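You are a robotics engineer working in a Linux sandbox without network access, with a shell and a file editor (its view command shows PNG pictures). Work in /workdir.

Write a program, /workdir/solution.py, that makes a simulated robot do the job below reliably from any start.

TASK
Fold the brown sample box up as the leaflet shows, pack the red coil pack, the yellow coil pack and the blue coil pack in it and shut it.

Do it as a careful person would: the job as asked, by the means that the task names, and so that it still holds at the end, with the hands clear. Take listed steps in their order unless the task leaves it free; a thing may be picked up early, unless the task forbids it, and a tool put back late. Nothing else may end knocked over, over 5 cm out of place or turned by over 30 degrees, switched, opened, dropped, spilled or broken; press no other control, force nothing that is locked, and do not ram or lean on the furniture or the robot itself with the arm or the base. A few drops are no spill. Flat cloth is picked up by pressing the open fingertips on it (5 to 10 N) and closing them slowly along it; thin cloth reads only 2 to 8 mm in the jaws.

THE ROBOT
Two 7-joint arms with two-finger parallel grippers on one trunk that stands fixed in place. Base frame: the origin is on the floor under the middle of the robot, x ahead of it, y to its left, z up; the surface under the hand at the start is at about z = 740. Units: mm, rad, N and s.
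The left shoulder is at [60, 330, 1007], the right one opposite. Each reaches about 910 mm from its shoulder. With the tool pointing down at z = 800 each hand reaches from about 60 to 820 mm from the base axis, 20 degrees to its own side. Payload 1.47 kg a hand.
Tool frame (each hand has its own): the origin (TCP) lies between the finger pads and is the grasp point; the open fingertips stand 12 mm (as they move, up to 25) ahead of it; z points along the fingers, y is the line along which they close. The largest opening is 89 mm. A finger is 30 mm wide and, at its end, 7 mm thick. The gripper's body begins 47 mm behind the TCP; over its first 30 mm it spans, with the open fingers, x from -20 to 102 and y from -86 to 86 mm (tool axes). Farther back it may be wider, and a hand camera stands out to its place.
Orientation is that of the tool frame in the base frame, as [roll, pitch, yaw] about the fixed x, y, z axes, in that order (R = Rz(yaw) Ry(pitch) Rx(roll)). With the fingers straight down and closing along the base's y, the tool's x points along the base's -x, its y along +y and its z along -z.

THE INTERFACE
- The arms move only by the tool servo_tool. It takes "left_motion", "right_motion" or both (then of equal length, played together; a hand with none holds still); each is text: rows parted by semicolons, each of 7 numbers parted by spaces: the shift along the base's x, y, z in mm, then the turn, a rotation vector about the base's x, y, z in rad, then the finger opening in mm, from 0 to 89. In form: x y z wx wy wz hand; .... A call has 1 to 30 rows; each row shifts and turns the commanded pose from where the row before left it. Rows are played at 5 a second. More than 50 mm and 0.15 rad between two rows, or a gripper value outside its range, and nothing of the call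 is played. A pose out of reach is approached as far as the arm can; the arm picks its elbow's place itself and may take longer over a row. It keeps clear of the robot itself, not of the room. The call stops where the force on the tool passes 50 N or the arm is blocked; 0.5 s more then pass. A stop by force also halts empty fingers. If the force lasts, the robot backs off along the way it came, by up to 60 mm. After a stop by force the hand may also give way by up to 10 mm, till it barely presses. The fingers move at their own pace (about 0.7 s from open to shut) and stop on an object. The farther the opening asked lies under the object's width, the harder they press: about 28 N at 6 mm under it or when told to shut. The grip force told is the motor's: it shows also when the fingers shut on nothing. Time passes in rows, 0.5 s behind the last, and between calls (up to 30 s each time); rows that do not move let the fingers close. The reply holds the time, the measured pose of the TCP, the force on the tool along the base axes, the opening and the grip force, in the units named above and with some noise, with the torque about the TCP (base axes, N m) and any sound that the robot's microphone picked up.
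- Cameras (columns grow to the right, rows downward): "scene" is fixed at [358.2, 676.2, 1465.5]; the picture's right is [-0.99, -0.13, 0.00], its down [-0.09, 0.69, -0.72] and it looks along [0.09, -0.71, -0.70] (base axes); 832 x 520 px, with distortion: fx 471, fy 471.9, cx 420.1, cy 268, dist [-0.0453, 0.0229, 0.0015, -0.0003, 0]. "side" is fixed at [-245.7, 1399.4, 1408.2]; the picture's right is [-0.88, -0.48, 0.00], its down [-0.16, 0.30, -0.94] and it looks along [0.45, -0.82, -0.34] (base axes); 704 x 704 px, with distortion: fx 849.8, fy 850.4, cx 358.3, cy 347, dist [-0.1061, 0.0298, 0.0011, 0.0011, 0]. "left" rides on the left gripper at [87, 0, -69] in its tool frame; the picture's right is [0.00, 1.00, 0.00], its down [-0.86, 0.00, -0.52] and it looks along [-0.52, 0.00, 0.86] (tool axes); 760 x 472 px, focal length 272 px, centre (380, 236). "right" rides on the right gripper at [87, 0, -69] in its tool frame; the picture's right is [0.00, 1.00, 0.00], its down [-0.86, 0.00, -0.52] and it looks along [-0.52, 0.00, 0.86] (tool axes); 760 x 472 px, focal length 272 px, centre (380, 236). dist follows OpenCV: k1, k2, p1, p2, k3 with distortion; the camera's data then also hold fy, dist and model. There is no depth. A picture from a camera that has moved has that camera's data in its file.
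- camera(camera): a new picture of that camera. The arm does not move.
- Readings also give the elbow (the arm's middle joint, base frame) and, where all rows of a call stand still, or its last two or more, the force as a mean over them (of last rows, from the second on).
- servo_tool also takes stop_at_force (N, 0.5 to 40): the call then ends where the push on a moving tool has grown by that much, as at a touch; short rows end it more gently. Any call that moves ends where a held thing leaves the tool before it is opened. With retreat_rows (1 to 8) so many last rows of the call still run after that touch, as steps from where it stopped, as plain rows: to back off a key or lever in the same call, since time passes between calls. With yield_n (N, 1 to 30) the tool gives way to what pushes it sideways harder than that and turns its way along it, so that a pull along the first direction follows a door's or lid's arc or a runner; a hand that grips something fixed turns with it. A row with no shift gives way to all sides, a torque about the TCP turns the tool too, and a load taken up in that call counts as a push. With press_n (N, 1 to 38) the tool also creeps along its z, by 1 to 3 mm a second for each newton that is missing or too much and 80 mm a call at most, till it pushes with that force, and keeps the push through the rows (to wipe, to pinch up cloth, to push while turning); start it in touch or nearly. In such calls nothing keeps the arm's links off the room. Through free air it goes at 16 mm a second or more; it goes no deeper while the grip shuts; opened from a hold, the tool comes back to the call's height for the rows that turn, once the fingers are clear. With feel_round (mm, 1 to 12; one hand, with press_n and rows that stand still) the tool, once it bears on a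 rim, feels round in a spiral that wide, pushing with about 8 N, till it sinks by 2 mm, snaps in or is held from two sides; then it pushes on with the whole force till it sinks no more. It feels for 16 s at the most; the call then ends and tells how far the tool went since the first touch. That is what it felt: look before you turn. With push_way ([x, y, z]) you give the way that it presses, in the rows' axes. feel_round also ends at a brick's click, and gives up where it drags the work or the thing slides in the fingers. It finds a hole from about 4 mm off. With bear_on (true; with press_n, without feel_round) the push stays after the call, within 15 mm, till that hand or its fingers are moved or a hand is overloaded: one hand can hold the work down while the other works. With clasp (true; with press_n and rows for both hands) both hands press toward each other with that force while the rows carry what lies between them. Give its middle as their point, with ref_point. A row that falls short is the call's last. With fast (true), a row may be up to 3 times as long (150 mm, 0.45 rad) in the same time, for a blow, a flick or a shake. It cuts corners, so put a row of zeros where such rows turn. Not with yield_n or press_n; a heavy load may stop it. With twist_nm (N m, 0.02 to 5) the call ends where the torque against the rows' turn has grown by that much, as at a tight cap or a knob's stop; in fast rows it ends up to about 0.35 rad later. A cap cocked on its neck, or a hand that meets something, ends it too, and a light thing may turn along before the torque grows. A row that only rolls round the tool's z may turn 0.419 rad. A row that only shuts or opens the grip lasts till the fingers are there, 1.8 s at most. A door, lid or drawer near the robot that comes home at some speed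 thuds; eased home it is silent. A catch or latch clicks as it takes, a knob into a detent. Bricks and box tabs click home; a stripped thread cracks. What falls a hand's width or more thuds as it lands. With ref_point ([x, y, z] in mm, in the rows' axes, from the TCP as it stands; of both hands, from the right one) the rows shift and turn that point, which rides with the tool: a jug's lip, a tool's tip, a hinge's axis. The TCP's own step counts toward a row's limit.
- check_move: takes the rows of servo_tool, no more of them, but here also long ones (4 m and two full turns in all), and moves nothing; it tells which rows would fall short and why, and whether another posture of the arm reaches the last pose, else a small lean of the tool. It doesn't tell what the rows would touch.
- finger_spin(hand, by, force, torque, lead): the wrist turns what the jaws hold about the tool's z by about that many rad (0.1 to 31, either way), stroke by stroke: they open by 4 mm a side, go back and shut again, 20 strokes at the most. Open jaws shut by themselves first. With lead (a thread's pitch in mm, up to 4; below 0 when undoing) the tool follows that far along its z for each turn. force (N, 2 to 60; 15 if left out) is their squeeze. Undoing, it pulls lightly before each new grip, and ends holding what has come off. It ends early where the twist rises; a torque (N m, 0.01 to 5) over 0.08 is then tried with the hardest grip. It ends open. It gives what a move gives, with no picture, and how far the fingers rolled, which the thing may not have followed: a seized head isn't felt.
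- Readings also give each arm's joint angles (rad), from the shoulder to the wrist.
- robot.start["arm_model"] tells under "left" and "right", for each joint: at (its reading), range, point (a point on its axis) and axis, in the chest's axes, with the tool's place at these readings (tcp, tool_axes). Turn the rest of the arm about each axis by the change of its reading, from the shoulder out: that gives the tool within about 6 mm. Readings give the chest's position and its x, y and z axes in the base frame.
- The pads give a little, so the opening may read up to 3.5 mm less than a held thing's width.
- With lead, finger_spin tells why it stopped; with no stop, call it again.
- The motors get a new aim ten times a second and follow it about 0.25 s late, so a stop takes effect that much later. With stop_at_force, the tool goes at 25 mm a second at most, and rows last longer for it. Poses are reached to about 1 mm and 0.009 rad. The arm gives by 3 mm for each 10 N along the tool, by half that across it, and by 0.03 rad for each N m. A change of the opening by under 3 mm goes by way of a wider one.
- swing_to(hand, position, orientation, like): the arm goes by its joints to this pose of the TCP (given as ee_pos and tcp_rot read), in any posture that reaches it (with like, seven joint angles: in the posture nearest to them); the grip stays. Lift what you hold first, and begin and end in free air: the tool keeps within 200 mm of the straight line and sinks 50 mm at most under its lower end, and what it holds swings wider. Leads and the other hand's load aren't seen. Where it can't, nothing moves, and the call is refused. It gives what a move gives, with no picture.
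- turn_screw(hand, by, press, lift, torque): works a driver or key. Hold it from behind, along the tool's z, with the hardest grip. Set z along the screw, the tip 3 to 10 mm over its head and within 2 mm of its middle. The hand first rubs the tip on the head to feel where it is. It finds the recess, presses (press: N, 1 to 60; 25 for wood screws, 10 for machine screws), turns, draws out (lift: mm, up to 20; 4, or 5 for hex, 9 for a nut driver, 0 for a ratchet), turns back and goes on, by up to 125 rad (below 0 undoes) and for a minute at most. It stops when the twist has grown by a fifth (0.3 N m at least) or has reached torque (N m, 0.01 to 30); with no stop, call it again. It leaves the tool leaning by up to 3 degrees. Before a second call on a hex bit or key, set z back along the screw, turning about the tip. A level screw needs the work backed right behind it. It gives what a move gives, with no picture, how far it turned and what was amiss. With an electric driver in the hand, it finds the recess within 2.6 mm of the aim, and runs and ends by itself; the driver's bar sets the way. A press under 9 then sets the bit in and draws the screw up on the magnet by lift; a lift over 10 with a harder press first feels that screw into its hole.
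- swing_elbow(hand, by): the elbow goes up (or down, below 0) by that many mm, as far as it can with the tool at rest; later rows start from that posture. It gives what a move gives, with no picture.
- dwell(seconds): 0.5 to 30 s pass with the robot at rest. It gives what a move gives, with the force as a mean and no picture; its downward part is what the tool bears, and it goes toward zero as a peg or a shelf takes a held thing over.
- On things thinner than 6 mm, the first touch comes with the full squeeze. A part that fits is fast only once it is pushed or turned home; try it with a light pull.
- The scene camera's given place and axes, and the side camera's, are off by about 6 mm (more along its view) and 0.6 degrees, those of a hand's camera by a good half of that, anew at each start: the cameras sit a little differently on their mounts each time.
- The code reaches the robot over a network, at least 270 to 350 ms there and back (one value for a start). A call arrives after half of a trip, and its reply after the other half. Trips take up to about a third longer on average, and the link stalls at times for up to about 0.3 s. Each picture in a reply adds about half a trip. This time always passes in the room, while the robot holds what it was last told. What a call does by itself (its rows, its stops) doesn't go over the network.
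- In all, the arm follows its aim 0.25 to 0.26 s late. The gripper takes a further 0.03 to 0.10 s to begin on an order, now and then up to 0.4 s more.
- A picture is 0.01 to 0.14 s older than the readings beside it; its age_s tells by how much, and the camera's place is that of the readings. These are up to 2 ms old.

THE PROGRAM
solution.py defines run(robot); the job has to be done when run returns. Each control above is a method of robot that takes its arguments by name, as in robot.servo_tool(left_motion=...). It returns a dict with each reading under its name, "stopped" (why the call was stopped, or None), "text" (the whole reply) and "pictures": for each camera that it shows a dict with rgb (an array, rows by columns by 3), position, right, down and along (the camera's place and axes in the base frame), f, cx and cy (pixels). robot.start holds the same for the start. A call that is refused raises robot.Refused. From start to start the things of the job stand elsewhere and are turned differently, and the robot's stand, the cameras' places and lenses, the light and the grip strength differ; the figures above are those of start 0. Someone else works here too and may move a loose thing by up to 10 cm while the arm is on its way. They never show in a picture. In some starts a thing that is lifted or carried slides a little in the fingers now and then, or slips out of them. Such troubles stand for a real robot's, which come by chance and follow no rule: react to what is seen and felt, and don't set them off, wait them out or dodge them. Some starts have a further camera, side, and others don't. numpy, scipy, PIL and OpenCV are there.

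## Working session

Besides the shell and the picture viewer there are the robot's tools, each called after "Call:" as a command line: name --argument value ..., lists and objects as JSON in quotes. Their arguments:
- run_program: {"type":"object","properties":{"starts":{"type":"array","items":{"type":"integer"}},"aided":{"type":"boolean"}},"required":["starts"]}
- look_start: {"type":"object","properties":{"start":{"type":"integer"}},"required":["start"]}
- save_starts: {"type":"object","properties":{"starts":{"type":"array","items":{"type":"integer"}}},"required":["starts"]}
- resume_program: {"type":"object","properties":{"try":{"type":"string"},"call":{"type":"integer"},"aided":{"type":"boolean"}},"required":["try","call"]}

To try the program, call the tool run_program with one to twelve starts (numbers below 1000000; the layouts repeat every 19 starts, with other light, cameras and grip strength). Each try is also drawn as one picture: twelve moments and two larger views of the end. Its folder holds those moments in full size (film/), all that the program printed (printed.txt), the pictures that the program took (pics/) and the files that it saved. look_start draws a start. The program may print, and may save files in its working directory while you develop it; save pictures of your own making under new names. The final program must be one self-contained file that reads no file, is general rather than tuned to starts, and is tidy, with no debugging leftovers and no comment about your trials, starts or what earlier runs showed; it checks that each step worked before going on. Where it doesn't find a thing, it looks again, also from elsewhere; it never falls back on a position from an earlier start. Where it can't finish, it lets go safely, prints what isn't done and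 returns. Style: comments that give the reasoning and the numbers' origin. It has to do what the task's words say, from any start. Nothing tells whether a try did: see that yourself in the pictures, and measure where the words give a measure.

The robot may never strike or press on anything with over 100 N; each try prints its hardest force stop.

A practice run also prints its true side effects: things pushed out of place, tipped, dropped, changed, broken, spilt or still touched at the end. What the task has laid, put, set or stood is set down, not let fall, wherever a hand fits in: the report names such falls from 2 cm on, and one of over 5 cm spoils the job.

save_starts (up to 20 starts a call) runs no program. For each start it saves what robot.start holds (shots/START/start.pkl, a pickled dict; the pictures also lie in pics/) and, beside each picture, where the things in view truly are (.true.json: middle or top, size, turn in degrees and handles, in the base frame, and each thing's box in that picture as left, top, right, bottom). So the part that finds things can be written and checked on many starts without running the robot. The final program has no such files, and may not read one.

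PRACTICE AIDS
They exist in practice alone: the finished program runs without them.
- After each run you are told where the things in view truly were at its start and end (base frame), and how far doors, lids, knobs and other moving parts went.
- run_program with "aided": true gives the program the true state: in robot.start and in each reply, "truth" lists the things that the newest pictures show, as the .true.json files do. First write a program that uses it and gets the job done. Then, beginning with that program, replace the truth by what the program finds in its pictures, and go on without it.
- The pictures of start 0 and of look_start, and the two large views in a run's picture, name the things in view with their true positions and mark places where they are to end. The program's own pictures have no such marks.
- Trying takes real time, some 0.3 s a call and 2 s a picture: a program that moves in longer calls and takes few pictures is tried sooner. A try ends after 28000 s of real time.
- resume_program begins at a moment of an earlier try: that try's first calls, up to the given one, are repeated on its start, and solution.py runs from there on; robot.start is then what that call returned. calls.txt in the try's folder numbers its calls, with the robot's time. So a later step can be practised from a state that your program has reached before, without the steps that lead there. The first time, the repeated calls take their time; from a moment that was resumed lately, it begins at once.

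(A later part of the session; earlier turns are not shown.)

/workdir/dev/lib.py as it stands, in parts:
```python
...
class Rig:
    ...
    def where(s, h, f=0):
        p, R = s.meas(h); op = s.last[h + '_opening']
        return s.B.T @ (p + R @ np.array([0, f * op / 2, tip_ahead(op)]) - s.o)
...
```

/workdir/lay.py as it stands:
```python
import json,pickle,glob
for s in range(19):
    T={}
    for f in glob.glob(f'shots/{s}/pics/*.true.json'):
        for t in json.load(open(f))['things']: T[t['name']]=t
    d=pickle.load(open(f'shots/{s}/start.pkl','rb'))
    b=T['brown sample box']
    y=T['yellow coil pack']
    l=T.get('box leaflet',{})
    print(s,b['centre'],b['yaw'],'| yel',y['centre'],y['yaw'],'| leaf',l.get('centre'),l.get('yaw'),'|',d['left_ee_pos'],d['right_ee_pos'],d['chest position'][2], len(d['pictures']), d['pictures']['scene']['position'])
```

View /workdir/pics/m.png

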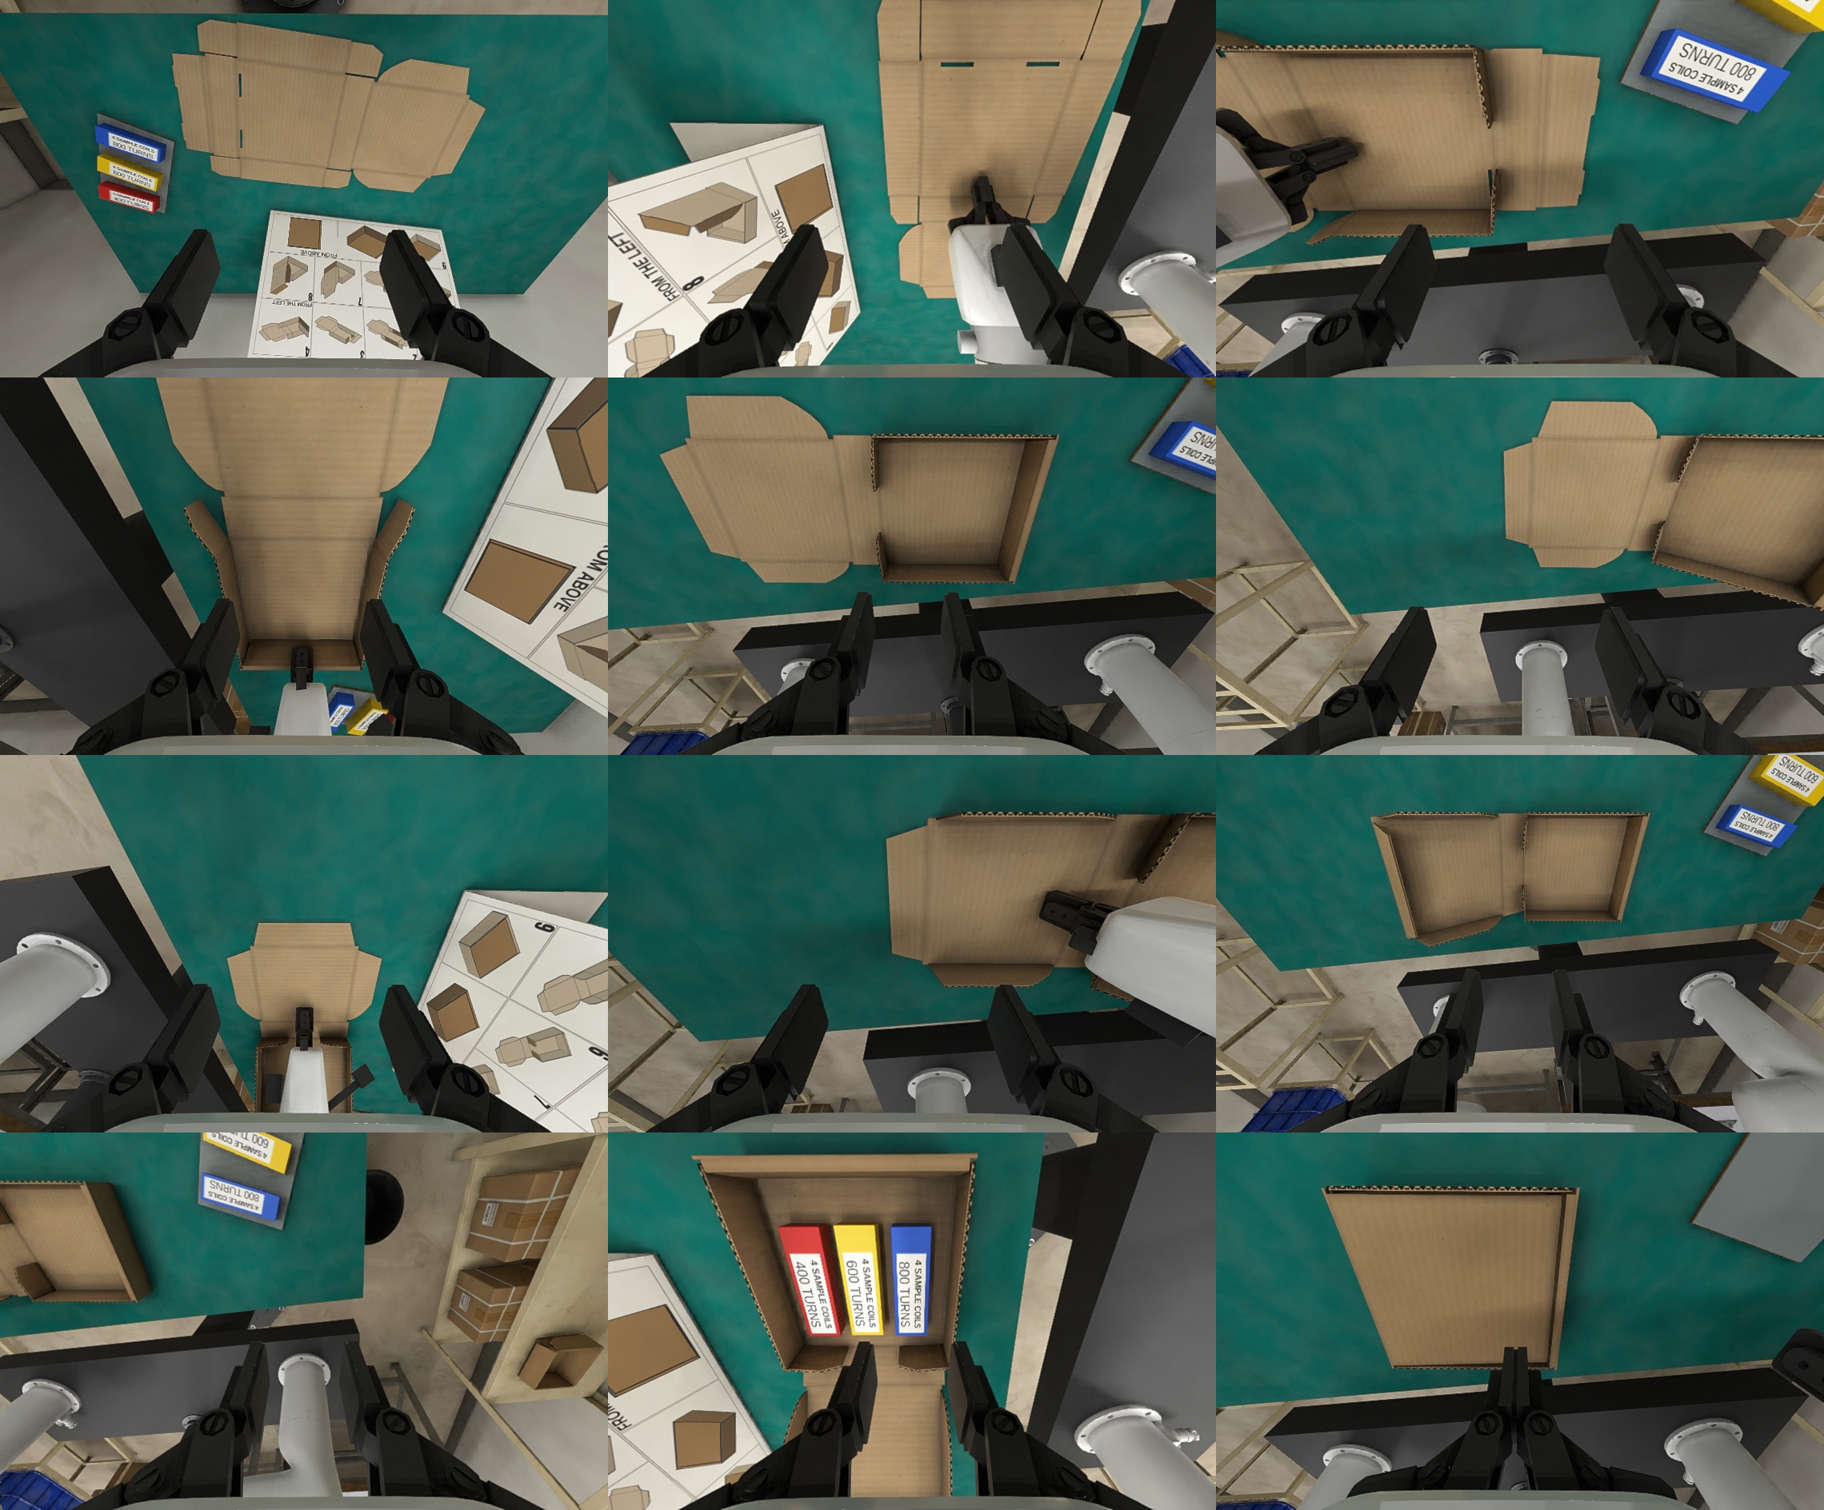

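```bash
mkdir -p /workdir/src && cd /workdir && cat > src/10_box.py <<'EOF'
"""Fold the sample box as its leaflet shows, pack the three coil packs in it and shut it.

The leaflet's steps: 2 sides up, 3 front ears in, 4 front wall up, 5 inner wall rolled over
until its tabs are in their slots, 6 back ears in, 7 back wall up, 8 wings and flap of the lid
folded, 9 lid shut with wings and flap inside.

The box is followed with a model of its hinged panels, whose outline is fitted to the edges
between brown card and green table in the pictures. Units are mm, degrees, N and s.
"""
import cv2
import numpy as np
from scipy.optimize import least_squares
from scipy.spatial.transform import Rotation

X, Y, Z = np.eye(3)
HANDS = ('left', 'right')
TABLE = 740.0


class Failed(Exception):
    """A step could not be done; the text says why."""


def turn(axis, degrees):
    """Rotation matrix about a unit axis."""
    return cv2.Rodrigues(np.radians(degrees) * np.asarray(axis, float))[0]


def cos(degrees):
    return np.cos(np.radians(degrees))


def sin(degrees):
    return np.sin(np.radians(degrees))


# ---------------------------------------------------------------------------------------------
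# The box. Its frame has the origin on the table under the middle of the floor, u toward the
# right side and v toward the lid. All sizes are measured on the flat blank.

CARD = 3.0                                    # thickness; the creases turn about its middle
SIDE_U, WING_U, EAR_V = 86.5, 82.2, 88.1
FRONT_V, TOP_V, INNER_V, INNER_END, TAB_END = -91.6, -139.6, -146.5, -192.3, -195.0
BACK_V, LID_V, FLAP_V, FLAP_END = 91.7, 139.1, 312.1, 350.5
SIDE_END, WING_END, FRONT_EAR_END, BACK_EAR_END = 134.0, 121.0, -147.5, 142.0
SIGN = {'left': -1, 'right': 1}


def panel_table():
    """name: (parent, point on the crease, direction away from the crease, convex outline)."""
    def across(half):
        return half + [(-u, v) for u, v in half[::-1]]

    # Floor and back wall both turn about the back crease, so that either may lie on the table.
    panels = {
        'floor': (None, (0, BACK_V), -Y, across([(SIDE_U, FRONT_V), (SIDE_U, BACK_V)])),
        'front wall': ('floor', (0, FRONT_V), -Y, across([(87, FRONT_V), (87, TOP_V)])),
        'wall top': ('front wall', (0, TOP_V), -Y, across([(87, TOP_V), (87, INNER_V)])),
        'inner wall': ('wall top', (0, INNER_V), -Y, across([(83, INNER_V), (80.5, INNER_END)])),
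        'back wall': (None, (0, BACK_V), Y, across([(86, BACK_V), (86, LID_V)])),
        'lid': ('back wall', (0, LID_V), Y, across([(WING_U, LID_V), (WING_U, FLAP_V)])),
        'flap': ('lid', (0, FLAP_V), Y, across([(76, FLAP_V), (65, FLAP_END)])),
    }
    for side, s in SIGN.items():
        outlines = {
            'side': [(SIDE_U, -EAR_V), (SIDE_END, -EAR_V), (SIDE_END, EAR_V), (SIDE_U, EAR_V)],
            'front ear': [(89, -EAR_V), (132, -EAR_V), (132, -127.5), (122, FRONT_EAR_END),
                          (89, FRONT_EAR_END)],
            'back ear': [(89, EAR_V), (132, EAR_V), (132, 122), (122, BACK_EAR_END),
                         (89, BACK_EAR_END)],
            'wing': [(WING_U, 145), (90, 146.5), (100, 153), (110, 166), (WING_END, 187),
                     (WING_END, 288), (WING_U, 302)],
            'tab': [(30, INNER_END), (63, INNER_END), (63, TAB_END), (30, TAB_END)],
        }
        creases = {
            'side': ('floor', (s * SIDE_U, 0), s * X),
            'front ear': (side + ' side', (0, -EAR_V), -Y),
            'back ear': (side + ' side', (0, EAR_V), Y),
            'wing': ('lid', (s * WING_U, 0), s * X),
            'tab': ('inner wall', (0, INNER_END), -Y),
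        }
        for part, outline in outlines.items():
            panels[side + ' ' + part] = (*creases[part], [(s * u, v) for u, v in outline])
    return panels


PANELS = panel_table()
CORNERS = [np.array([(u, v, z) for z in (0, CARD) for u, v in panel[3]], float)
           for panel in PANELS.values()]
PLACE = ('x', 'y', 'yaw')


def panel_frames(state):
    """For each panel, the rotation and shift from the flat blank's coordinates to the base's.

    A state holds the box's place, the angle of each crease and the errors of each camera."""
    frames = {None: (turn(Z, state['yaw']), np.array([state['x'], state['y'], TABLE]))}
    for name, (parent, (u, v), out, _) in PANELS.items():
        R, t = frames[parent]
        crease = np.array([u, v, CARD / 2])
        fold = turn((out[1], -out[0], 0), state[name])
        frames[name] = (R @ fold, t + R @ (crease - fold @ crease))
    return frames


def box_corners(state):
    """The corners of all panels in the base frame, one array a panel."""
    frames = panel_frames(state)
    return [corners @ frames[name][0].T + frames[name][1] for name, corners in zip(PANELS, CORNERS)]


EOF
cat > src/20_vision.py <<'EOF'
# ---------------------------------------------------------------------------------------------
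# Seeing. Shapes are compared as shadows: what they hide of the table, seen from the camera.

CELL = 3.0                                    # mm a cell, in maps of the table
MAP_X, MAP_Y = np.arange(0, 1050, CELL), np.arange(-750, 900, CELL)
MAP_POINTS = np.stack(np.broadcast_arrays(MAP_X[None], MAP_Y[:, None], TABLE), -1)
# A camera's errors: turn (degrees), shift (mm) and how far edges seem to swell (pixels). Their
# spreads are those that the robot's description gives.
CAMERA_SPREAD = {'scene': np.array([0.6] * 3 + [6.0] * 3 + [0.2]),
                 **{hand: np.array([0.35] * 3 + [3.5] * 3 + [0.2]) for hand in HANDS}}


def is_table(rgb):
    r, g, b = np.moveaxis(rgb, -1, 0)
    return (g - r > 0.25 * (g + r) + 4) & (b < 1.4 * g)


def is_card(rgb):
    r, g, b = np.moveaxis(rgb, -1, 0)
    return (r > 0.95 * g) & (r < 2 * g) & (r - b > 0.12 * (r + b) + 3)


def cells(points):
    """Column and row in a map of the table."""
    return (points[..., :2] - (MAP_X[0], MAP_Y[0])) / CELL


def painted(shapes):
    """A map that is 1 within any of these convex sets of points."""
    mask = np.zeros(MAP_POINTS.shape[:2], np.uint8)
    for points in shapes:
        hull = cv2.convexHull(np.round(cells(points) * 16).astype(np.int32))
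        cv2.fillConvexPoly(mask, hull, 1, shift=4)
    return mask


class View:
    """One picture and the camera that took it."""

    def __init__(self, camera, picture):
        self.camera = camera
        self.rgb = cv2.GaussianBlur(np.asarray(picture['rgb'], np.float32), (0, 0), 0.6)
        self.position = np.array(picture['position'], float)
        self.axes = np.array([picture[key] for key in ('right', 'down', 'along')], float)
        self.focal = np.array([picture['f'], picture.get('fy', picture['f'])])
        self.centre = np.array([picture['cx'], picture['cy']])
        self.dist = np.array(picture.get('dist', np.zeros(5)), float)

    def mounted(self, state):
        """The camera's true place and axes."""
        error = state[self.camera]
        return (self.position + error[3:6] @ self.axes,
                cv2.Rodrigues(np.radians(error[:3]))[0] @ self.axes)

    def pixels(self, state, points):
        position, axes = self.mounted(state)
        p = (points - position) @ axes.T
        depth = np.maximum(p[..., 2], 1.0)
        x, y = np.clip(p[..., 0] / depth, -3, 3), np.clip(p[..., 1] / depth, -3, 3)
        k1, k2, p1, p2, k3 = self.dist
        r2 = x * x + y * y
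        radial = 1 + r2 * (k1 + r2 * (k2 + r2 * k3))
        bent = np.stack([x * radial + 2 * p1 * x * y + p2 * (r2 + 2 * x * x),
                         y * radial + 2 * p2 * x * y + p1 * (r2 + 2 * y * y)], -1)
        return np.where(p[..., 2:] > 1, bent * self.focal + self.centre, -1e4)

    def colours(self, pixels):
        """Colours at a 2-D array of pixels; black, which is no class, outside the picture."""
        return cv2.remap(self.rgb, pixels.astype(np.float32), None, cv2.INTER_LINEAR)

    def shadow(self, state, points):
        position, _ = self.mounted(state)
        height = position[2] - TABLE
        drop = np.maximum(position[2] - points[..., 2:], 0.1 * height)
        flat = position + (points - position) * height / drop
        flat[..., 2] = TABLE
        return flat

    def table_map(self, state):
        """The picture as if painted on the table."""
        return self.colours(self.pixels(state, MAP_POINTS))


def silhouette(state, view):
    """Points along the box's outline against the table: their panels, their places on the flat
    blank, and their pixels with the outward direction there."""
    rims, parts = [], []
    for k, corners in enumerate(box_corners(state)):
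        flat = view.shadow(state, corners)
        first = cv2.convexHull(flat[:, :2].astype(np.float32), returnPoints=False)[:, 0]
        second = np.roll(first, -1)
        along = flat[second] - flat[first]
        along /= np.linalg.norm(along, axis=1, keepdims=True) + 1e-9
        outward = np.cross(along, Z)
        rims.append((outward, (outward * flat[first]).sum(1)))
        for i, j, a, n in zip(first, second, along, outward):
            count = int(np.linalg.norm(corners[j] - corners[i]) / 4)
            if count:
                share = (np.arange(count)[:, None] + 0.5) / count
                parts.append((np.full(count, k),
                              CORNERS[k][i] + share * (CORNERS[k][j] - CORNERS[k][i]),
                              corners[i] + share * (corners[j] - corners[i]),
                              np.tile(a, (count, 1)), np.tile(n, (count, 1))))
    panel, local, points, along, outward = map(np.concatenate, zip(*parts))
    flat = view.shadow(state, points)
    # Only edges with 4 mm of table beside them count, which leaves out creases and slits.
    probes = flat + outward * np.array([0.2, 2.0, 4.0])[:, None, None]
    free = ~np.any([(probes @ normals.T < offsets).all(-1) for normals, offsets in rims], (0, 1))
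    pixel = view.pixels(state, flat)
    tangent = view.pixels(state, flat + along) - pixel
    normal = tangent[:, ::-1] * (1, -1) / (np.linalg.norm(tangent, axis=1, keepdims=True) + 1e-9)
    normal *= np.sign(((view.pixels(state, flat + outward) - pixel) * normal).sum(1))[:, None]
    free &= ((pixel > 4) & (pixel < np.array(view.rgb.shape[1::-1]) - 5)).all(1)
    return panel[free], local[free], pixel[free], normal[free]


def edge_marks(state, view, reach):
    """The silhouette's points for which card meets table within `reach` pixels, and where."""
    panel, local, pixel, normal = silhouette(state, view)
    if not len(panel):
        return panel, local, pixel, normal
    steps = np.arange(-reach - 3, reach + 3.1, 0.5)
    rgb = view.colours(pixel[:, None] + steps[:, None] * normal[:, None])
    green = rgb[..., 1] - rgb[..., 0]
    slope = green[:, 2:] - green[:, :-2]
    middle = slope[:, 5:-5]
    peak = (middle >= slope[:, 4:-6]) & (middle >= slope[:, 6:-4])
    strength = middle * (peak & is_card(rgb[:, :-12]) & is_table(rgb[:, 12:]))
    strength = strength / (1 + np.abs(steps[6:-6]) / reach)
    rows, best = np.arange(len(panel)), strength.argmax(1)
    a, b, c = (slope[rows, best + 5 + d] for d in (-1, 0, 1))
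    offset = steps[best + 6] + 0.25 * (c - a) / np.maximum(2 * b - a - c, 1e-3)
    found = strength[rows, best] > 3
    return panel[found], local[found], (pixel + offset[:, None] * normal)[found], normal[found]


def misses(state, views, marks):
    """How many pixels the model's outline lies outside each marked edge."""
    frames = panel_frames(state)
    R, t = (np.array([frames[name][i] for name in PANELS]) for i in (0, 1))
    result = []
    for view, (panel, local, pixel, normal) in zip(views, marks):
        points = np.einsum('nij,nj->ni', R[panel], local) + t[panel]
        result.append(((view.pixels(state, points) - pixel) * normal).sum(1) + state[view.camera][6])
    return np.concatenate(result)


def fit(state, views, spreads, reaches=(10, 5, 2.5)):
    """Fit the entries named in `spreads`, each tied to its old value by that much."""
    old = np.hstack([state[key] for key in spreads])
    scale = np.hstack(list(spreads.values()))
    ends = np.cumsum([np.size(spread) for spread in spreads.values()])

    def changed(p):
        parts = np.split(old + p * scale, ends[:-1])
        return {**state, **{key: v if len(v) > 1 else v[0] for key, v in zip(spreads, parts)}}

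    p = np.zeros(len(old))
    for reach in reaches:
        marks = [edge_marks(changed(p), view, reach) for view in views]
        for _ in range(3):
            miss = misses(changed(p), views, marks)
            slopes = np.array([misses(changed(p + d), views, marks) - miss
                               for d in np.eye(len(p)) * 0.01]) / 0.01
            # Cauchy weights, so that an edge of something else counts for little.
            weighted = slopes / (1 + (miss / (0.25 * reach)) ** 2)
            p -= np.linalg.solve(weighted @ slopes.T + np.eye(len(p)), weighted @ miss + p)
    return changed(p)


def agreement(state, views, panels=PANELS):
    """Counts of outline points of these panels that the pictures confirm and contradict."""
    chosen = [k for k, name in enumerate(PANELS) if name in panels]
    confirmed = contradicted = 0
    for view in views:
        panel, _, pixel, normal = silhouette(state, view)
        own = np.isin(panel, chosen)
        if own.any():
            rgb = view.colours(pixel[own, None] + np.array([[-2.5], [2.5]]) * normal[own, None])
            card, table = is_card(rgb), is_table(rgb)
            confirmed += (card[:, 0] & table[:, 1]).sum()
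            contradicted += (table[:, 0] | card[:, 1]).sum()
    return int(confirmed), int(contradicted)


def evidence(state, view):
    """A map that speaks for the box where it is positive and against it where negative.

    Table that shows rules the box out, while other things than the box may be brown."""
    rgb = view.table_map(state)
    return (0.5 * is_card(rgb) - is_table(rgb)).astype(np.float32)


def shade(state, view):
    return painted([view.shadow(state, corners) for corners in box_corners(state)])


def scan(state, views, name, angles):
    """The angle of one crease that suits the pictures best; the old one unless another is better."""
    maps = [evidence(state, view) for view in views]
    angles = [state[name], *angles]
    scores = [sum((shade({**state, name: a}, view) * m).sum() for view, m in zip(views, maps))
              - 0.1 * abs(a - state[name]) for a in angles]
    return {**state, name: angles[int(np.argmax(scores))]}


def search(state, views, yaws, radius):
    """The place within `radius` where the box as it is folded suits the pictures best."""
    maps = [evidence(state, view) for view in views]
    shifts = np.arange(-int(radius / CELL), int(radius / CELL) + 1)
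    best, found = -np.inf, state
    for yaw in yaws:
        score = 0
        for view, m in zip(views, maps):
            # Card must lie just inside the outline and table just outside it.
            inside = shade({**state, 'yaw': yaw}, view)
            band = np.ones((9, 9), np.uint8)
            pattern = 2.0 * inside - cv2.dilate(inside, band) - cv2.erode(inside, band)
            left, top, width, height = cv2.boundingRect(cv2.dilate(inside, band))
            around = np.pad(m, shifts[-1])[top:top + height + 2 * shifts[-1],
                                           left:left + width + 2 * shifts[-1]]
            pattern = pattern[top:top + height, left:left + width].astype(np.float32)
            score = score + cv2.matchTemplate(around, pattern, cv2.TM_CCORR)
        row, column = np.unravel_index(score.argmax(), score.shape)
        if score[row, column] > best:
            best = score[row, column]
            found = {**state, 'yaw': yaw, 'x': state['x'] + shifts[column] * CELL,
                     'y': state['y'] + shifts[row] * CELL}
    return found


def first_guess():
    """A flat blank in the middle of the work space, and cameras as they are given."""
    return {'x': 450.0, 'y': 100.0, 'yaw': 0.0, **dict.fromkeys(PANELS, 0.0),
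            **{camera: np.zeros(7) for camera in CAMERA_SPREAD}}


EOF
cat > dev/tv.py <<'EOF'
import sys,json,glob,pickle,time
from PIL import Image
exec(''.join(open(f).read() for f in sorted(glob.glob('/workdir/src/[12]*.py'))))
def load(path):
    c=json.load(open(path[:-4]+'.json')); c['rgb']=np.array(Image.open(path).convert('RGB')); return View(path[:-4].split('_')[-1],c)
def truth(s):
    T={}
    for f in glob.glob(f'/workdir/shots/{s}/pics/*.true.json'):
        for t in json.load(open(f))['things']: T[t['name'].replace('brown sample box','box').replace('box ','')]=t
    return T
def draw(state,v,k=1):
    im=cv2.resize(np.clip(v.rgb,0,255).astype(np.uint8),None,fx=k,fy=k,interpolation=cv2.INTER_CUBIC)
    for p in silhouette(state,v)[2]: cv2.circle(im,tuple(int(x) for x in (p+.5)*k),1,(255,0,255),-1)
    return im
EOF
cat > dev/t1.py <<'EOF'
exec(open('/workdir/dev/tv.py').read())
for s in range(19):
    V=[load(f'shots/{s}/pics/000_{c}.png') for c in ('scene','left','right')]
    t0=time.time(); st=search(first_guess(),V,np.arange(-180,180,4),400); t1=time.time()
    a=dict(st)
    st=fit(st,V,{'x':20,'y':20,'yaw':5,**CAMERA_SPREAD},(14,8,4,2.5))
    T=truth(s)['box']
    print(s,'search %.0f %.0f %.0f'%(a['x'],a['y'],a['yaw']),'err %.1f %.1f %.1f'%(st['x']-T['centre'][0],st['y']-T['centre'][1],st['yaw']-T['yaw']),[agreement(st,[v]) for v in V],'%.1fs %.1fs'%(t1-t0,time.time()-t1),np.round([st[c][6] for c in CAMERA_SPREAD],2))
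EOF
python3 dev/t1.py; python3 lay.py | cut -d'|' -f1,4
```

```text
0 search 396 10 -8 err -1.7 -1.1 -0.1 [(370, 4), (378, 3), (133, 2)] 2.2s 0.8s [0.19 0.2  0.11]
1 search 411 157 -32 err -1.7 -0.8 -0.1 [(350, 12), (306, 0), (141, 1)] 2.1s 0.6s [ 0.09  0.36 -0.04]
2 search 417 196 16 err -1.6 0.9 -0.4 [(342, 27), (272, 3), (139, 1)] 2.7s 0.9s [0.07 0.08 0.02]
3 search 474 229 28 err -2.4 2.4 -0.4 [(289, 80), (302, 58), (197, 1)] 2.6s 0.7s [0.17 0.05 0.09]
4 search 426 58 28 err 2.6 -3.0 -0.4 [(294, 80), (261, 1), (147, 0)] 2.2s 0.5s [ 0.08 -0.02  0.02]
5 search 468 232 32 err -3.2 -1.7 -0.0 [(260, 86), (300, 33), (109, 0)] 2.1s 0.8s [-0.    0.13  0.01]
6 search 417 109 -12 err -0.9 -2.2 0.1 [(369, 3), (377, 2), (114, 2)] 2.5s 0.8s [0.18 0.34 0.04]
7 search 441 61 -12 err 1.7 -1.5 0.0 [(361, 0), (318, 2), (142, 2)] 2.1s 0.5s [0.03 0.3  0.05]
8 search 468 139 -12 err -0.5 -0.5 0.6 [(375, 0), (378, 2), (273, 4)] 2.3s 0.9s [0.05 0.25 0.14]
9 search 471 166 16 err -1.5 1.0 -0.5 [(334, 31), (350, 31), (230, 1)] 2.2s 0.6s [0.15 0.19 0.06]
10 search 555 40 28 err 0.1 -0.6 0.5 [(363, 10), (331, 2), (309, 1)] 2.0s 0.6s [0.22 0.36 0.05]
11 search 492 241 32 err -0.6 0.4 -0.4 [(343, 26), (349, 4), (193, 1)] 2.3s 0.6s [0.15 0.19 0.09]
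12 search 354 1 8 err -1.0 0.9 -0.2 [(348, 5), (167, 2), (70, 2)] 2.0s 0.6s [ 0.15 -0.02 -0.03]
13 search 438 199 -12 err -2.6 -0.2 -0.3 [(356, 6), (274, 1), (215, 2)] 2.1s 0.8s [0.13 0.36 0.06]
14 search 348 130 12 err -3.9 -3.2 -0.4 [(326, 16), (218, 0), (8, 1)] 2.0s 0.7s [ 0.07  0.03 -0.  ]
15 search 525 97 -12 err -1.1 -2.0 0.0 [(362, 4), (366, 2), (143, 2)] 2.1s 0.7s [ 0.07  0.08 -0.  ]
16 search 420 229 -28 err 0.1 -1.1 -0.0 [(353, 21), (324, 1), (178, 1)] 2.6s 0.8s [ 0.1   0.11 -0.02]
17 search 492 175 12 err 1.7 -0.4 -0.4 [(368, 6), (377, 3), (213, 1)] 2.2s 0.9s [ 0.01  0.22 -0.04]
18 search 372 85 -20 err -0.9 -1.2 -0.6 [(374, 3), (343, 3), (152, 2)] 2.4s 0.9s [ 0.05  0.24 -0.  ]
0 [401.0, 12.0, 741.0] -7.0 | [389.6, 40.6, 1082.6] [428.0, -448.9, 1035.4] 1006.9 4 [ 358.2  676.2 1465.5]
1 [414.0, 152.0, 741.0] -31.0 | [436.6, 153.3, 1069.1] [468.4, -228.4, 973.3] 1007.0 4 [  95.  1134.3 1521.4]
2 [420.0, 192.0, 741.0] 15.0 | [438.7, 147.1, 1016.4] [463.5, -170.3, 1001.9] 1007.2 4 [  96.9  825.5 1452.2]
3 [472.0, 227.0, 741.0] 31.0 | [371.1, 125.4, 1078.6] [408.8, -216.9, 1062.1] 1007.1 4 [ 249.7  713.9 1663.2]
4 [421.0, 64.0, 741.0] 29.0 | [446.1, 123.5, 1041.8] [486.8, -259.6, 997.2] 1006.9 4 [  35.7  736.6 1384.5]
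5 [469.0, 231.0, 741.0] 31.0 | [402.6, 228.3, 1039.0] [558.2, -183.5, 974.6] 1006.9 4 [ 261.1 -343.6 1671.6]
6 [419.0, 110.0, 741.0] -14.0 | [379.7, 96.3, 1081.0] [470.6, -274.1, 974.5] 1007.1 4 [ -51.8 -376.1 1523.2]
7 [439.0, 64.0, 741.0] -12.0 | [457.5, 70.8, 1038.7] [451.6, -356.2, 995.2] 1007.0 4 [  63.6  700.5 1438. ]
8 [465.0, 137.0, 741.0] -14.0 | [446.4, 122.5, 1044.5] [409.8, -215.2, 1072.7] 1007.0 4 [ -88.4  715.9 1363.2]
9 [468.0, 164.0, 741.0] 15.0 | [411.9, 210.8, 1041.2] [433.9, -160.9, 1040.5] 1006.9 4 [ 490.6  869.1 1456.9]
10 [550.0, 43.0, 741.0] 29.0 | [440.6, 140.9, 983.0] [407.1, -220.5, 1078.9] 1006.9 4 [ 782.7  464.8 1650.5]
11 [488.0, 240.0, 741.0] 33.0 | [409.5, 215.9, 1082.5] [440.6, -141.4, 1014.8] 1007.1 4 [  53.9  756.5 1537.9]
12 [354.0, 6.0, 741.0] 9.0 | [524.0, -14.1, 999.9] [478.8, -451.5, 990.2] 1007.0 4 [ 589.6  586.1 1565.1]
13 [438.0, 199.0, 741.0] -13.0 | [490.8, 210.4, 988.2] [437.8, -150.5, 1050.1] 1006.9 4 [ 694.2  783.8 1465.8]
14 [356.0, 130.0, 741.0] 10.0 | [443.4, 133.1, 1023.7] [453.2, -315.1, 1028.0] 1007.0 4 [-119.  -431.9 1541.1]
15 [527.0, 96.0, 741.0] -11.0 | [449.9, 108.8, 1051.2] [544.5, -360.7, 1038.3] 1006.9 4 [  94.6 -627.3 1341. ]
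16 [411.0, 236.0, 741.0] -30.0 | [430.4, 170.4, 1074.6] [428.8, -173.8, 1064.3] 1007.0 4 [ 161.1  860.7 1437.1]
17 [491.0, 174.0, 741.0] 14.0 | [447.4, 118.1, 1059.9] [412.4, -209.6, 1018.8] 1007.0 4 [  39.3  775.3 1392.3]
18 [370.0, 82.0, 741.0] -18.0 | [388.9, 45.4, 1082.6] [429.5, -292.0, 1042.3] 1007.1 4 [ 186.1  683.  1506. ]
```

```bash
cd /workdir && cat > dev/t2.py <<'EOF'
exec(open('/workdir/dev/tv.py').read())
acc=0;n=0
g=np.stack(np.broadcast_arrays(np.arange(-150,150,.4)[None],np.arange(-210,365,.4)[:,None],0),-1)
res={}
for s in range(19):
    V=[load(f'shots/{s}/pics/000_{c}.png') for c in ('scene','left','right')]
    T=truth(s)['box']; st={**first_guess(),'x':T['centre'][0],'y':T['centre'][1],'yaw':T['yaw']}
    st=fit(st,V,{'x':20,'y':20,'yaw':5,**CAMERA_SPREAD},(14,8,4,2.5,2.5))
    R,t=panel_frames(st)[None]
    for v in V[1:]:
        pan,loc,pix,nor=edge_marks(st,v,4)
        m=misses(st,[v],[(pan,loc,pix,nor)])
        P=loc@R.T+t; J=np.stack([((v.pixels(st,P+R@e)-v.pixels(st,P))*nor).sum(1) for e in (X,Y)],1); k=np.linalg.norm(J,axis=1)
        for a,l,mm,kk,j in zip(pan,loc,m,k,J):
            if kk>0.45:
                d=l[:2]-mm*j/kk**2
                res.setdefault(a,[]).append((d[0],d[1],l[2]))
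import matplotlib; matplotlib.use('Agg'); import matplotlib.pyplot as plt
fig,ax=plt.subplots(1,4,figsize=(18,9))
for a,(x0,x1,y0,y1) in zip(ax,[(20,140,-200,-80),(78,140,80,200),(55,128,275,356),(128,138,-130,130)]):
    for k,(name,p) in enumerate(PANELS.items()):
        o=np.array(p[3]+p[3][:1]); a.plot(o[:,0],o[:,1],'k-',lw=.7)
        if k in res:
            r=np.array(res[k]); a.scatter(abs(r[:,0]),r[:,1],s=3,c=np.where(r[:,0]>0,'r','b'))
    a.set_xlim(x0,x1);a.set_ylim(y0,y1);a.grid(alpha=.3)
    if x0!=128: a.set_aspect(1)
plt.tight_layout();plt.savefig('pics/m.png',dpi=90)
EOF
python3 dev/t2.py
```

```text
Traceback (most recent call last):
  File "/workdir/dev/t2.py", line 18, in <module>
    import matplotlib; matplotlib.use('Agg'); import matplotlib.pyplot as plt
    ^^^^^^^^^^^^^^^^^
ModuleNotFoundError: No module named 'matplotlib'
```

View /workdir/pics/m.png

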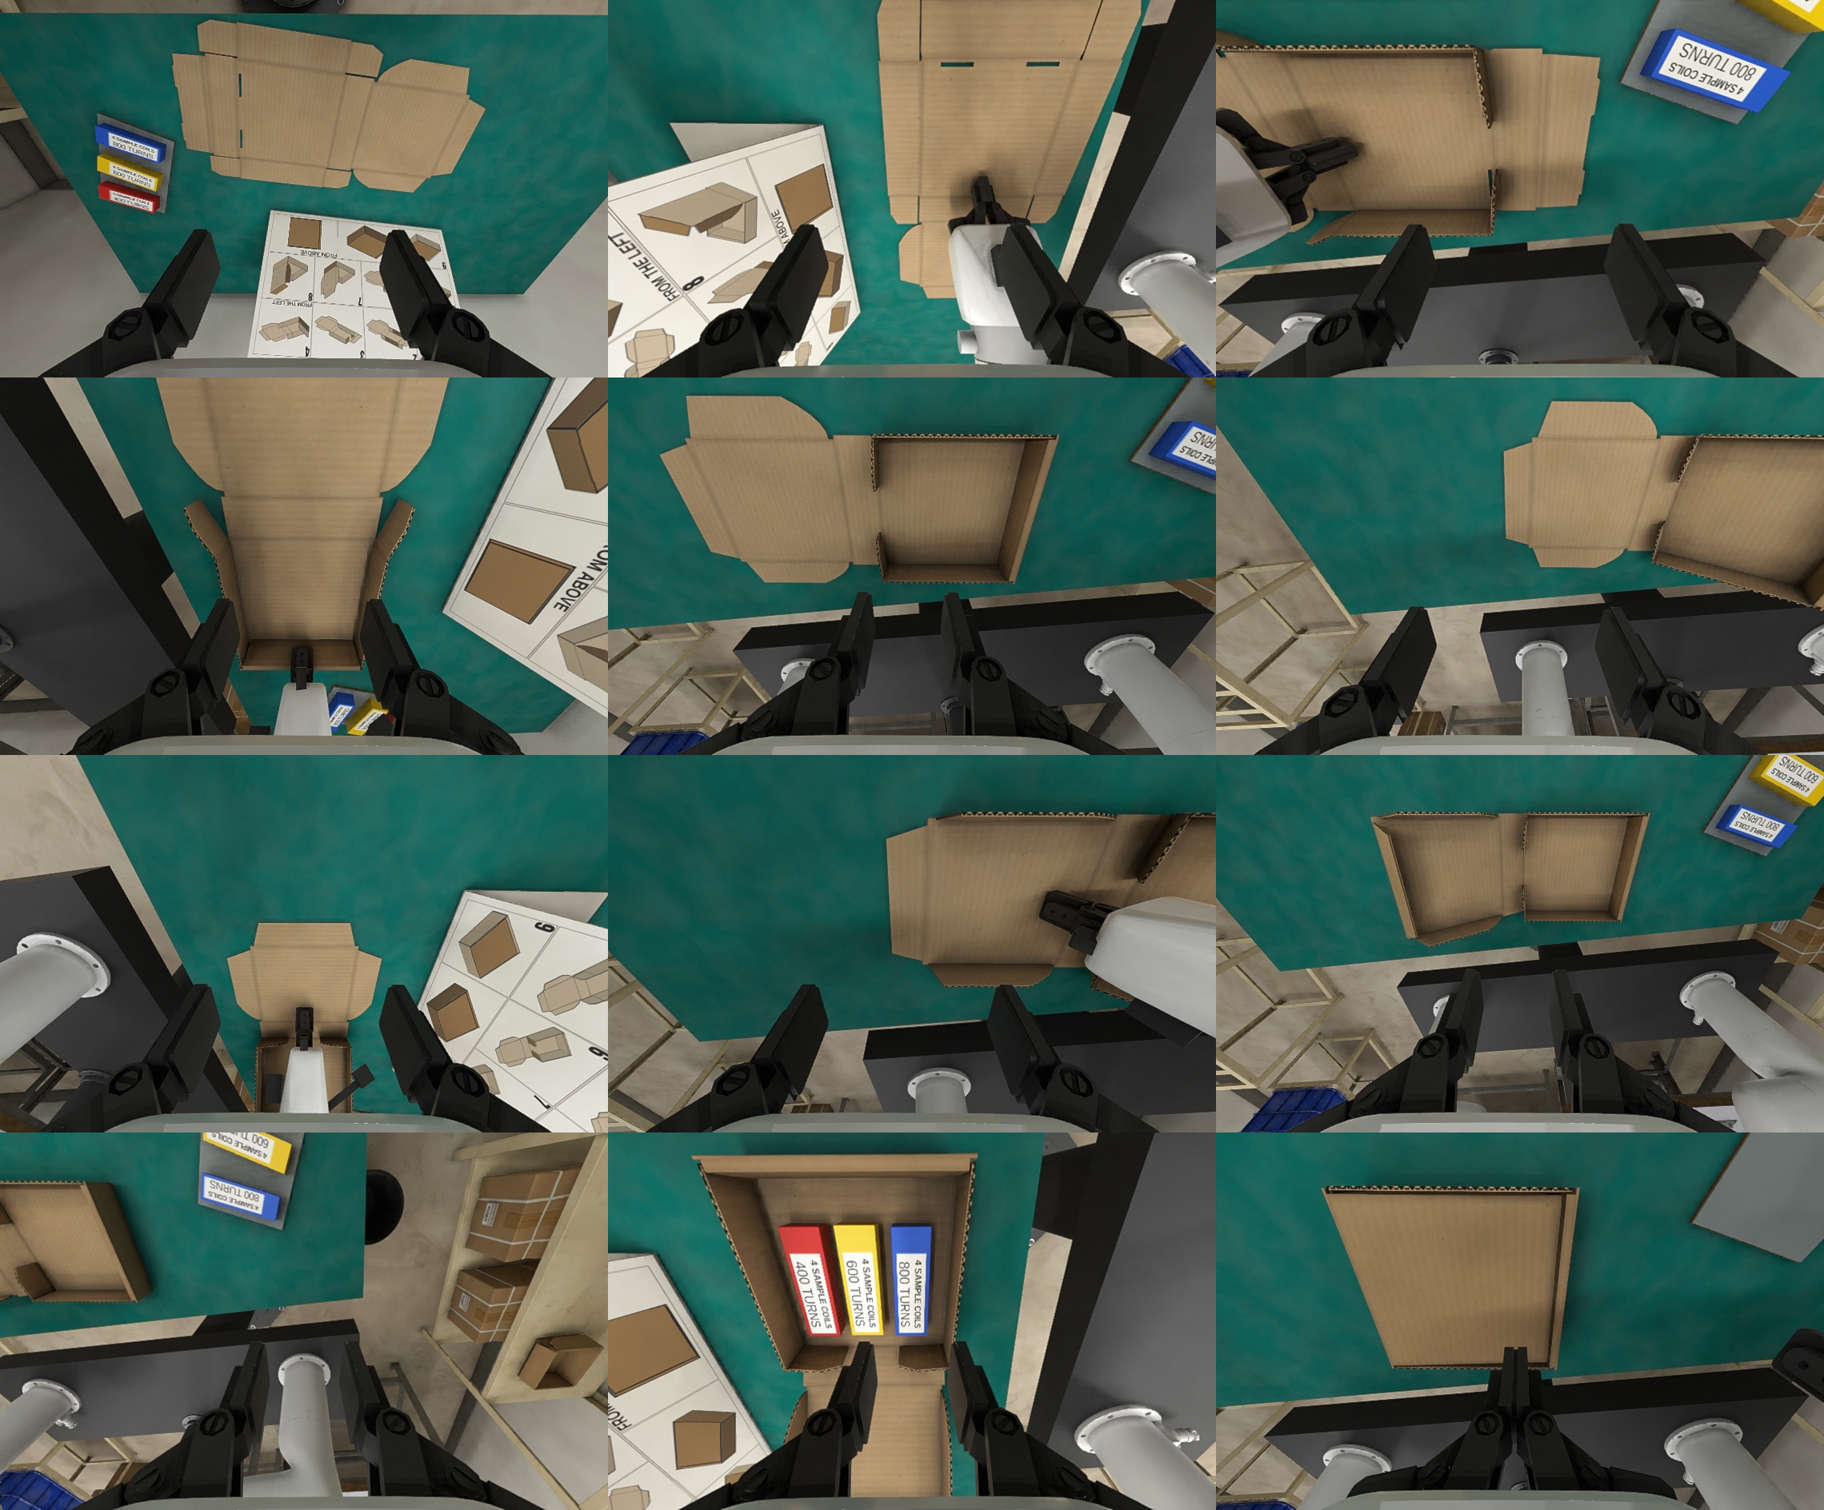

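```bash
cd /workdir && python3 - <<'EOF'
s=open('dev/t2.py').read()
s=s[:s.index('import matplotlib')]+'''
ims=[]
for x0,x1,y0,y1 in [(20,140,-200,-80),(78,140,80,200),(55,128,240,360)]:
    K=6; im=np.full(((y1-y0)*K,(x1-x0)*K,3),255,np.uint8); f=lambda u,v:(int((u-x0)*K),int((y1-v)*K))
    for k,(name,p) in enumerate(PANELS.items()):
        for u,v,z in res.get(k,[]): cv2.circle(im,f(abs(u),v),1,(0,0,255) if u>0 else (255,0,0),-1)
    for k,(name,p) in enumerate(PANELS.items()): cv2.polylines(im,[np.array([f(*q) for q in p[3]])],True,(0,160,0),1)
    ims.append(im)
cv2.imwrite('pics/m.png',np.hstack(ims))
A=np.vstack([np.array(r) for r in res.values()]); A[:,0]=abs(A[:,0])
def m(n,u0,u1,v0,v1,i):
    k=(A[:,0]>u0)&(A[:,0]<u1)&(A[:,1]>v0)&(A[:,1]<v1); print(n,k.sum(),'%.2f +- %.2f'%(np.median(A[k,i]),A[k,i].std()))
m('side',128,140,-80,80,0);m('fear u',128,140,-122,-92,0);m('bear u',128,140,92,116,0);m('fear v',92,118,-152,-142,1);m('bear v',92,118,137,146,1)
m('end',0,26,-198,-188,1);m('tab',34,59,-199,-190,1);m('flap',0,60,345,356,1);m('wing',116,126,195,280,0)
'''
open('dev/t2.py','w').write(s)
EOF
python3 dev/t2.py
```

```text
side 2006 133.90 +- 0.21
fear u 350 131.97 +- 0.23
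bear u 263 131.97 +- 0.22
fear v 361 -148.03 +- 0.33
bear v 242 142.32 +- 0.32
end 433 -192.13 +- 0.17
tab 399 -195.09 +- 0.19
flap 434 349.94 +- 0.31
wing 719 121.37 +- 0.25
```

View /workdir/pics/m.png

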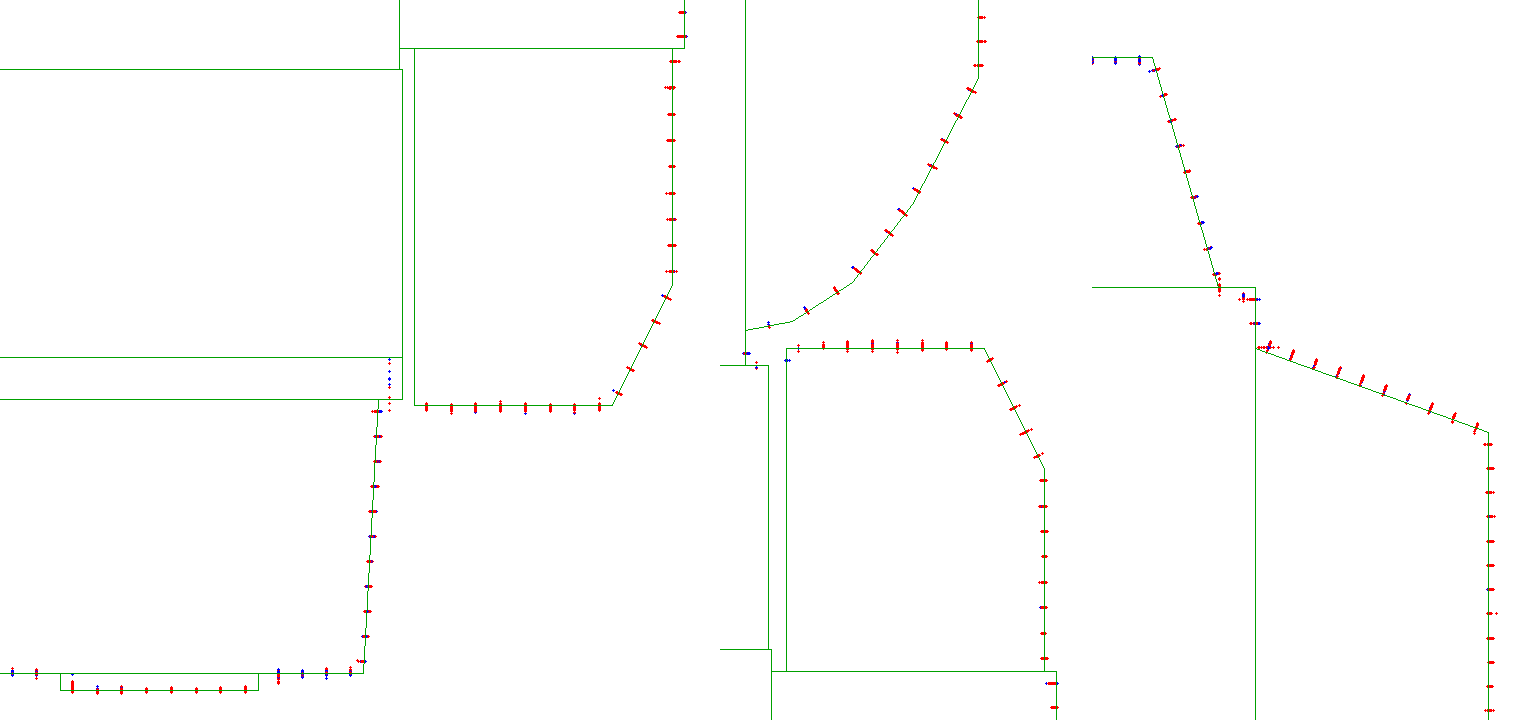

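```bash
cd /workdir && sed -i 's/-146.5, -192.3, -195.0/-146.5, -192.1, -195.1/; s/312.1, 350.5/312.1, 350.0/; s/134.0, 121.0, -147.5, 142.0/134.0, 121.4, -148.0, 142.3/; s/(WING_END, 288), (WING_U, 302)/(WING_END, 288.5), (WING_U, 302.8)/' src/10_box.py && cat > dev/t3.py <<'EOF'
exec(open('/workdir/dev/tv.py').read())
L=lambda n:load('runs/024_start0/pics/%s.png'%n)
V=[L('000_scene'),L('000_left'),L('000_right')]
st=fit({**first_guess(),'x':401,'y':12,'yaw':-7},V,{'x':20,'y':20,'yaw':5,**CAMERA_SPREAD},(14,8,4,2.5))
ims=[]
def test(names,init,free):
    V=[L(n) for n in names]; s={**st,**init}
    s=fit(s,V,{'x':10,'y':10,'yaw':3,**{k:10 for k in free}})
    print(names,' '.join('%s=%.1f'%(k,s[k]) for k in PLACE+tuple(free)),agreement(s,V)); ims.append(draw(s,V[0])[:472,:760])
two=lambda p,a:{'left '+p:a,'right '+p:a}
a={**two('side',88),**two('front ear',88),**two('back ear',-20)}
test(['051_right'],a,['left side','right side','left back ear','right back ear'])
b={**a,**two('side',90),'front wall':90,'wall top':92,'inner wall':88}
test(['115_left'],b,['left side','right side','left back ear','right back ear'])
c={**b,**two('back ear',86)}
test(['128_left','129_right'],c,['front wall'])
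test(['144_left'],{**c,'floor':30},['floor'])
test(['150_left','152_right'],{**c,'floor':30},['floor'])
test(['177_left'],{**c,'floor':37,**two('wing',80)},['left wing','right wing'])
d={**c,**two('wing',84),'flap':100}
test(['195_left','196_right'],{**d,'floor':37},['floor'])
test(['203_left','204_scene','205_right'],{**d,'back wall':33},['back wall','lid','flap'])
test(['265_left','266_right','267_scene'],{**d,'back wall':90,'lid':90},['lid'])
cv2.imwrite('pics/m.png',cv2.resize(np.vstack([np.hstack(ims[i:i+3]) for i in (0,3,6)])[...,::-1],None,fx=.8,fy=.8))
# colours
for s in range(19):
    T=truth(s); out=[]
    for c in ('scene','left','right'):
        v=load(f'shots/{s}/pics/000_{c}.png')
        o=[]
        for n in ('red','yellow','blue'):
            t=T[n+' coil pack']; R=turn(Z,t['yaw'])
            P=np.array([t['centre']+R@[a,b,11] for a in np.arange(-52,53,2) for b in np.arange(-14,15,2)])
            rgb=v.colours(v.pixels(first_guess(),P)[None])[0]; sat=(rgb.max(1)-rgb.min(1))/(rgb.max(1)+5); k=sat>=np.percentile(sat,85)
            o.append('%3d %3d %3d'%tuple(np.median(rgb[k],0)))
        t=T['box'];P=np.array([np.array(t['centre'])+[a,b,2] for a in range(-50,50,10) for b in range(-50,50,10)]); o.append('%3d %3d %3d'%tuple(np.median(v.colours(v.pixels(first_guess(),P)[None])[0],0)))
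        out.append(', '.join(o))
    print('%2d'%s,' | '.join(out[::2]))
EOF
python3 dev/t3.py
```

```text
['051_right'] x=411.1 y=6.7 yaw=-6.7 left side=90.0 right side=89.3 left back ear=-25.3 right back ear=-18.9 (237, 3)
['115_left'] x=405.6 y=13.7 yaw=-6.9 left side=91.6 right side=91.2 left back ear=-24.7 right back ear=-18.9 (197, 1)
['128_left', '129_right'] x=407.5 y=11.8 yaw=-6.9 front wall=90.9 (355, 38)
['144_left'] x=407.5 y=14.4 yaw=-7.2 floor=34.6 (243, 14)
['150_left', '152_right'] x=405.9 y=14.2 yaw=-7.2 floor=34.2 (234, 111)
['177_left'] x=409.3 y=15.2 yaw=-7.2 left wing=87.4 right wing=85.0 (178, 0)
['195_left', '196_right'] x=408.3 y=8.4 yaw=-7.3 floor=35.9 (233, 67)
['203_left', '204_scene', '205_right'] x=409.2 y=13.1 yaw=-7.1 back wall=30.2 lid=5.7 flap=98.1 (646, 32)
['265_left', '266_right', '267_scene'] x=410.2 y=11.2 yaw=-7.4 lid=90.0 (354, 99)
 0 180  59  52, 227 193  57,  46  89 177, 186 157 115 | 208  61  57, 247 212  58,  74 112 211, 202 170 127
 1 150  81  73, 134 120  77,  28  86 100, 184 151 112 | 216  74  73, 236 213  84,  62 107 217, 157 130  98
 2 153  53  45, 202 178  45,  29  72 134, 168 143 103 | 177  46  42, 211 180  37,  40  72 150, 160 137 101
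 3 100  23  16, 112  92  12,  19  44  99, 174 148 108 | 184  47  44, 220 188  41,  61  97 191, 180 153 115
 4 119  27  19, 152 110  18,  46  78 129, 194 159 112 | 254  81  72, 254 247  99,  67 117 229, 234 186 134
 5 160  51  48, 201 166  46,  58  86 161, 169 139 102 | 214  59  54, 243 213  94, 102 116 169,   0   0   0
 6 193  48  44, 232 186  36,  56  91 185, 170 136  98 | 193  49  45, 229 191  44,  62  98 194,  10   8   6
 7  97  19  16, 123 102  12,  16  42 107, 140 117  93 | 190  52  53, 228 197  45,  30  91 139, 164 140 113
 8  97  18  14, 120  89   8,  25  46  96, 163 136 102 | 211  62  58, 243 201  42,  49  91 190, 180 149 110
 9 206  47  38, 236 195  36,  48  89 172, 191 153 105 | 235  65  54, 253 222  59,  57 103 200, 212 172 120
10 200  41  33, 249 188  25,  52  90 177, 194 145 100 | 186  50  47, 223 189  48,  65 101 197, 165 138 103
11 241  57  48, 253 236  72,  55 112 216, 234 196 145 | 234  89  83, 248 230  89,  66 113 218, 213 185 138
12 121  26  23, 146 118  15,  28  57 130, 148 123  93 | 227  74  71, 246 215  78,   0   0   0,   0   0   0
13 113  22  18, 146 121  10,  21  49 108, 134 112  80 | 195  64  58, 234 201  48,  57 100 197, 131 111  78
14 196  66  69, 239 216  74,  36 106 145, 157 137 109 | 170  57  59, 208 196  67,  64 109 219,   0   0   0
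15 215  57  50, 228 199  55,  55  93 185, 197 163 121 | 225  71  65, 241 211  78,  76 107 194, 201 165 121
16 120  25  20, 137 102  12,  27  50 103, 190 155 114 | 214  61  55, 240 206  58,  54  94 188, 197 161 119
17 181  51  44, 230 194  40,  21  85 112, 190 158 117 | 200  51  46, 237 199  42,  64 101 192, 184 154 113
18 154  48  42, 188 162  62,  39  71 110, 199 170 124 | 254 103  93, 254 254  97,  76 122 227, 227 192 138
```

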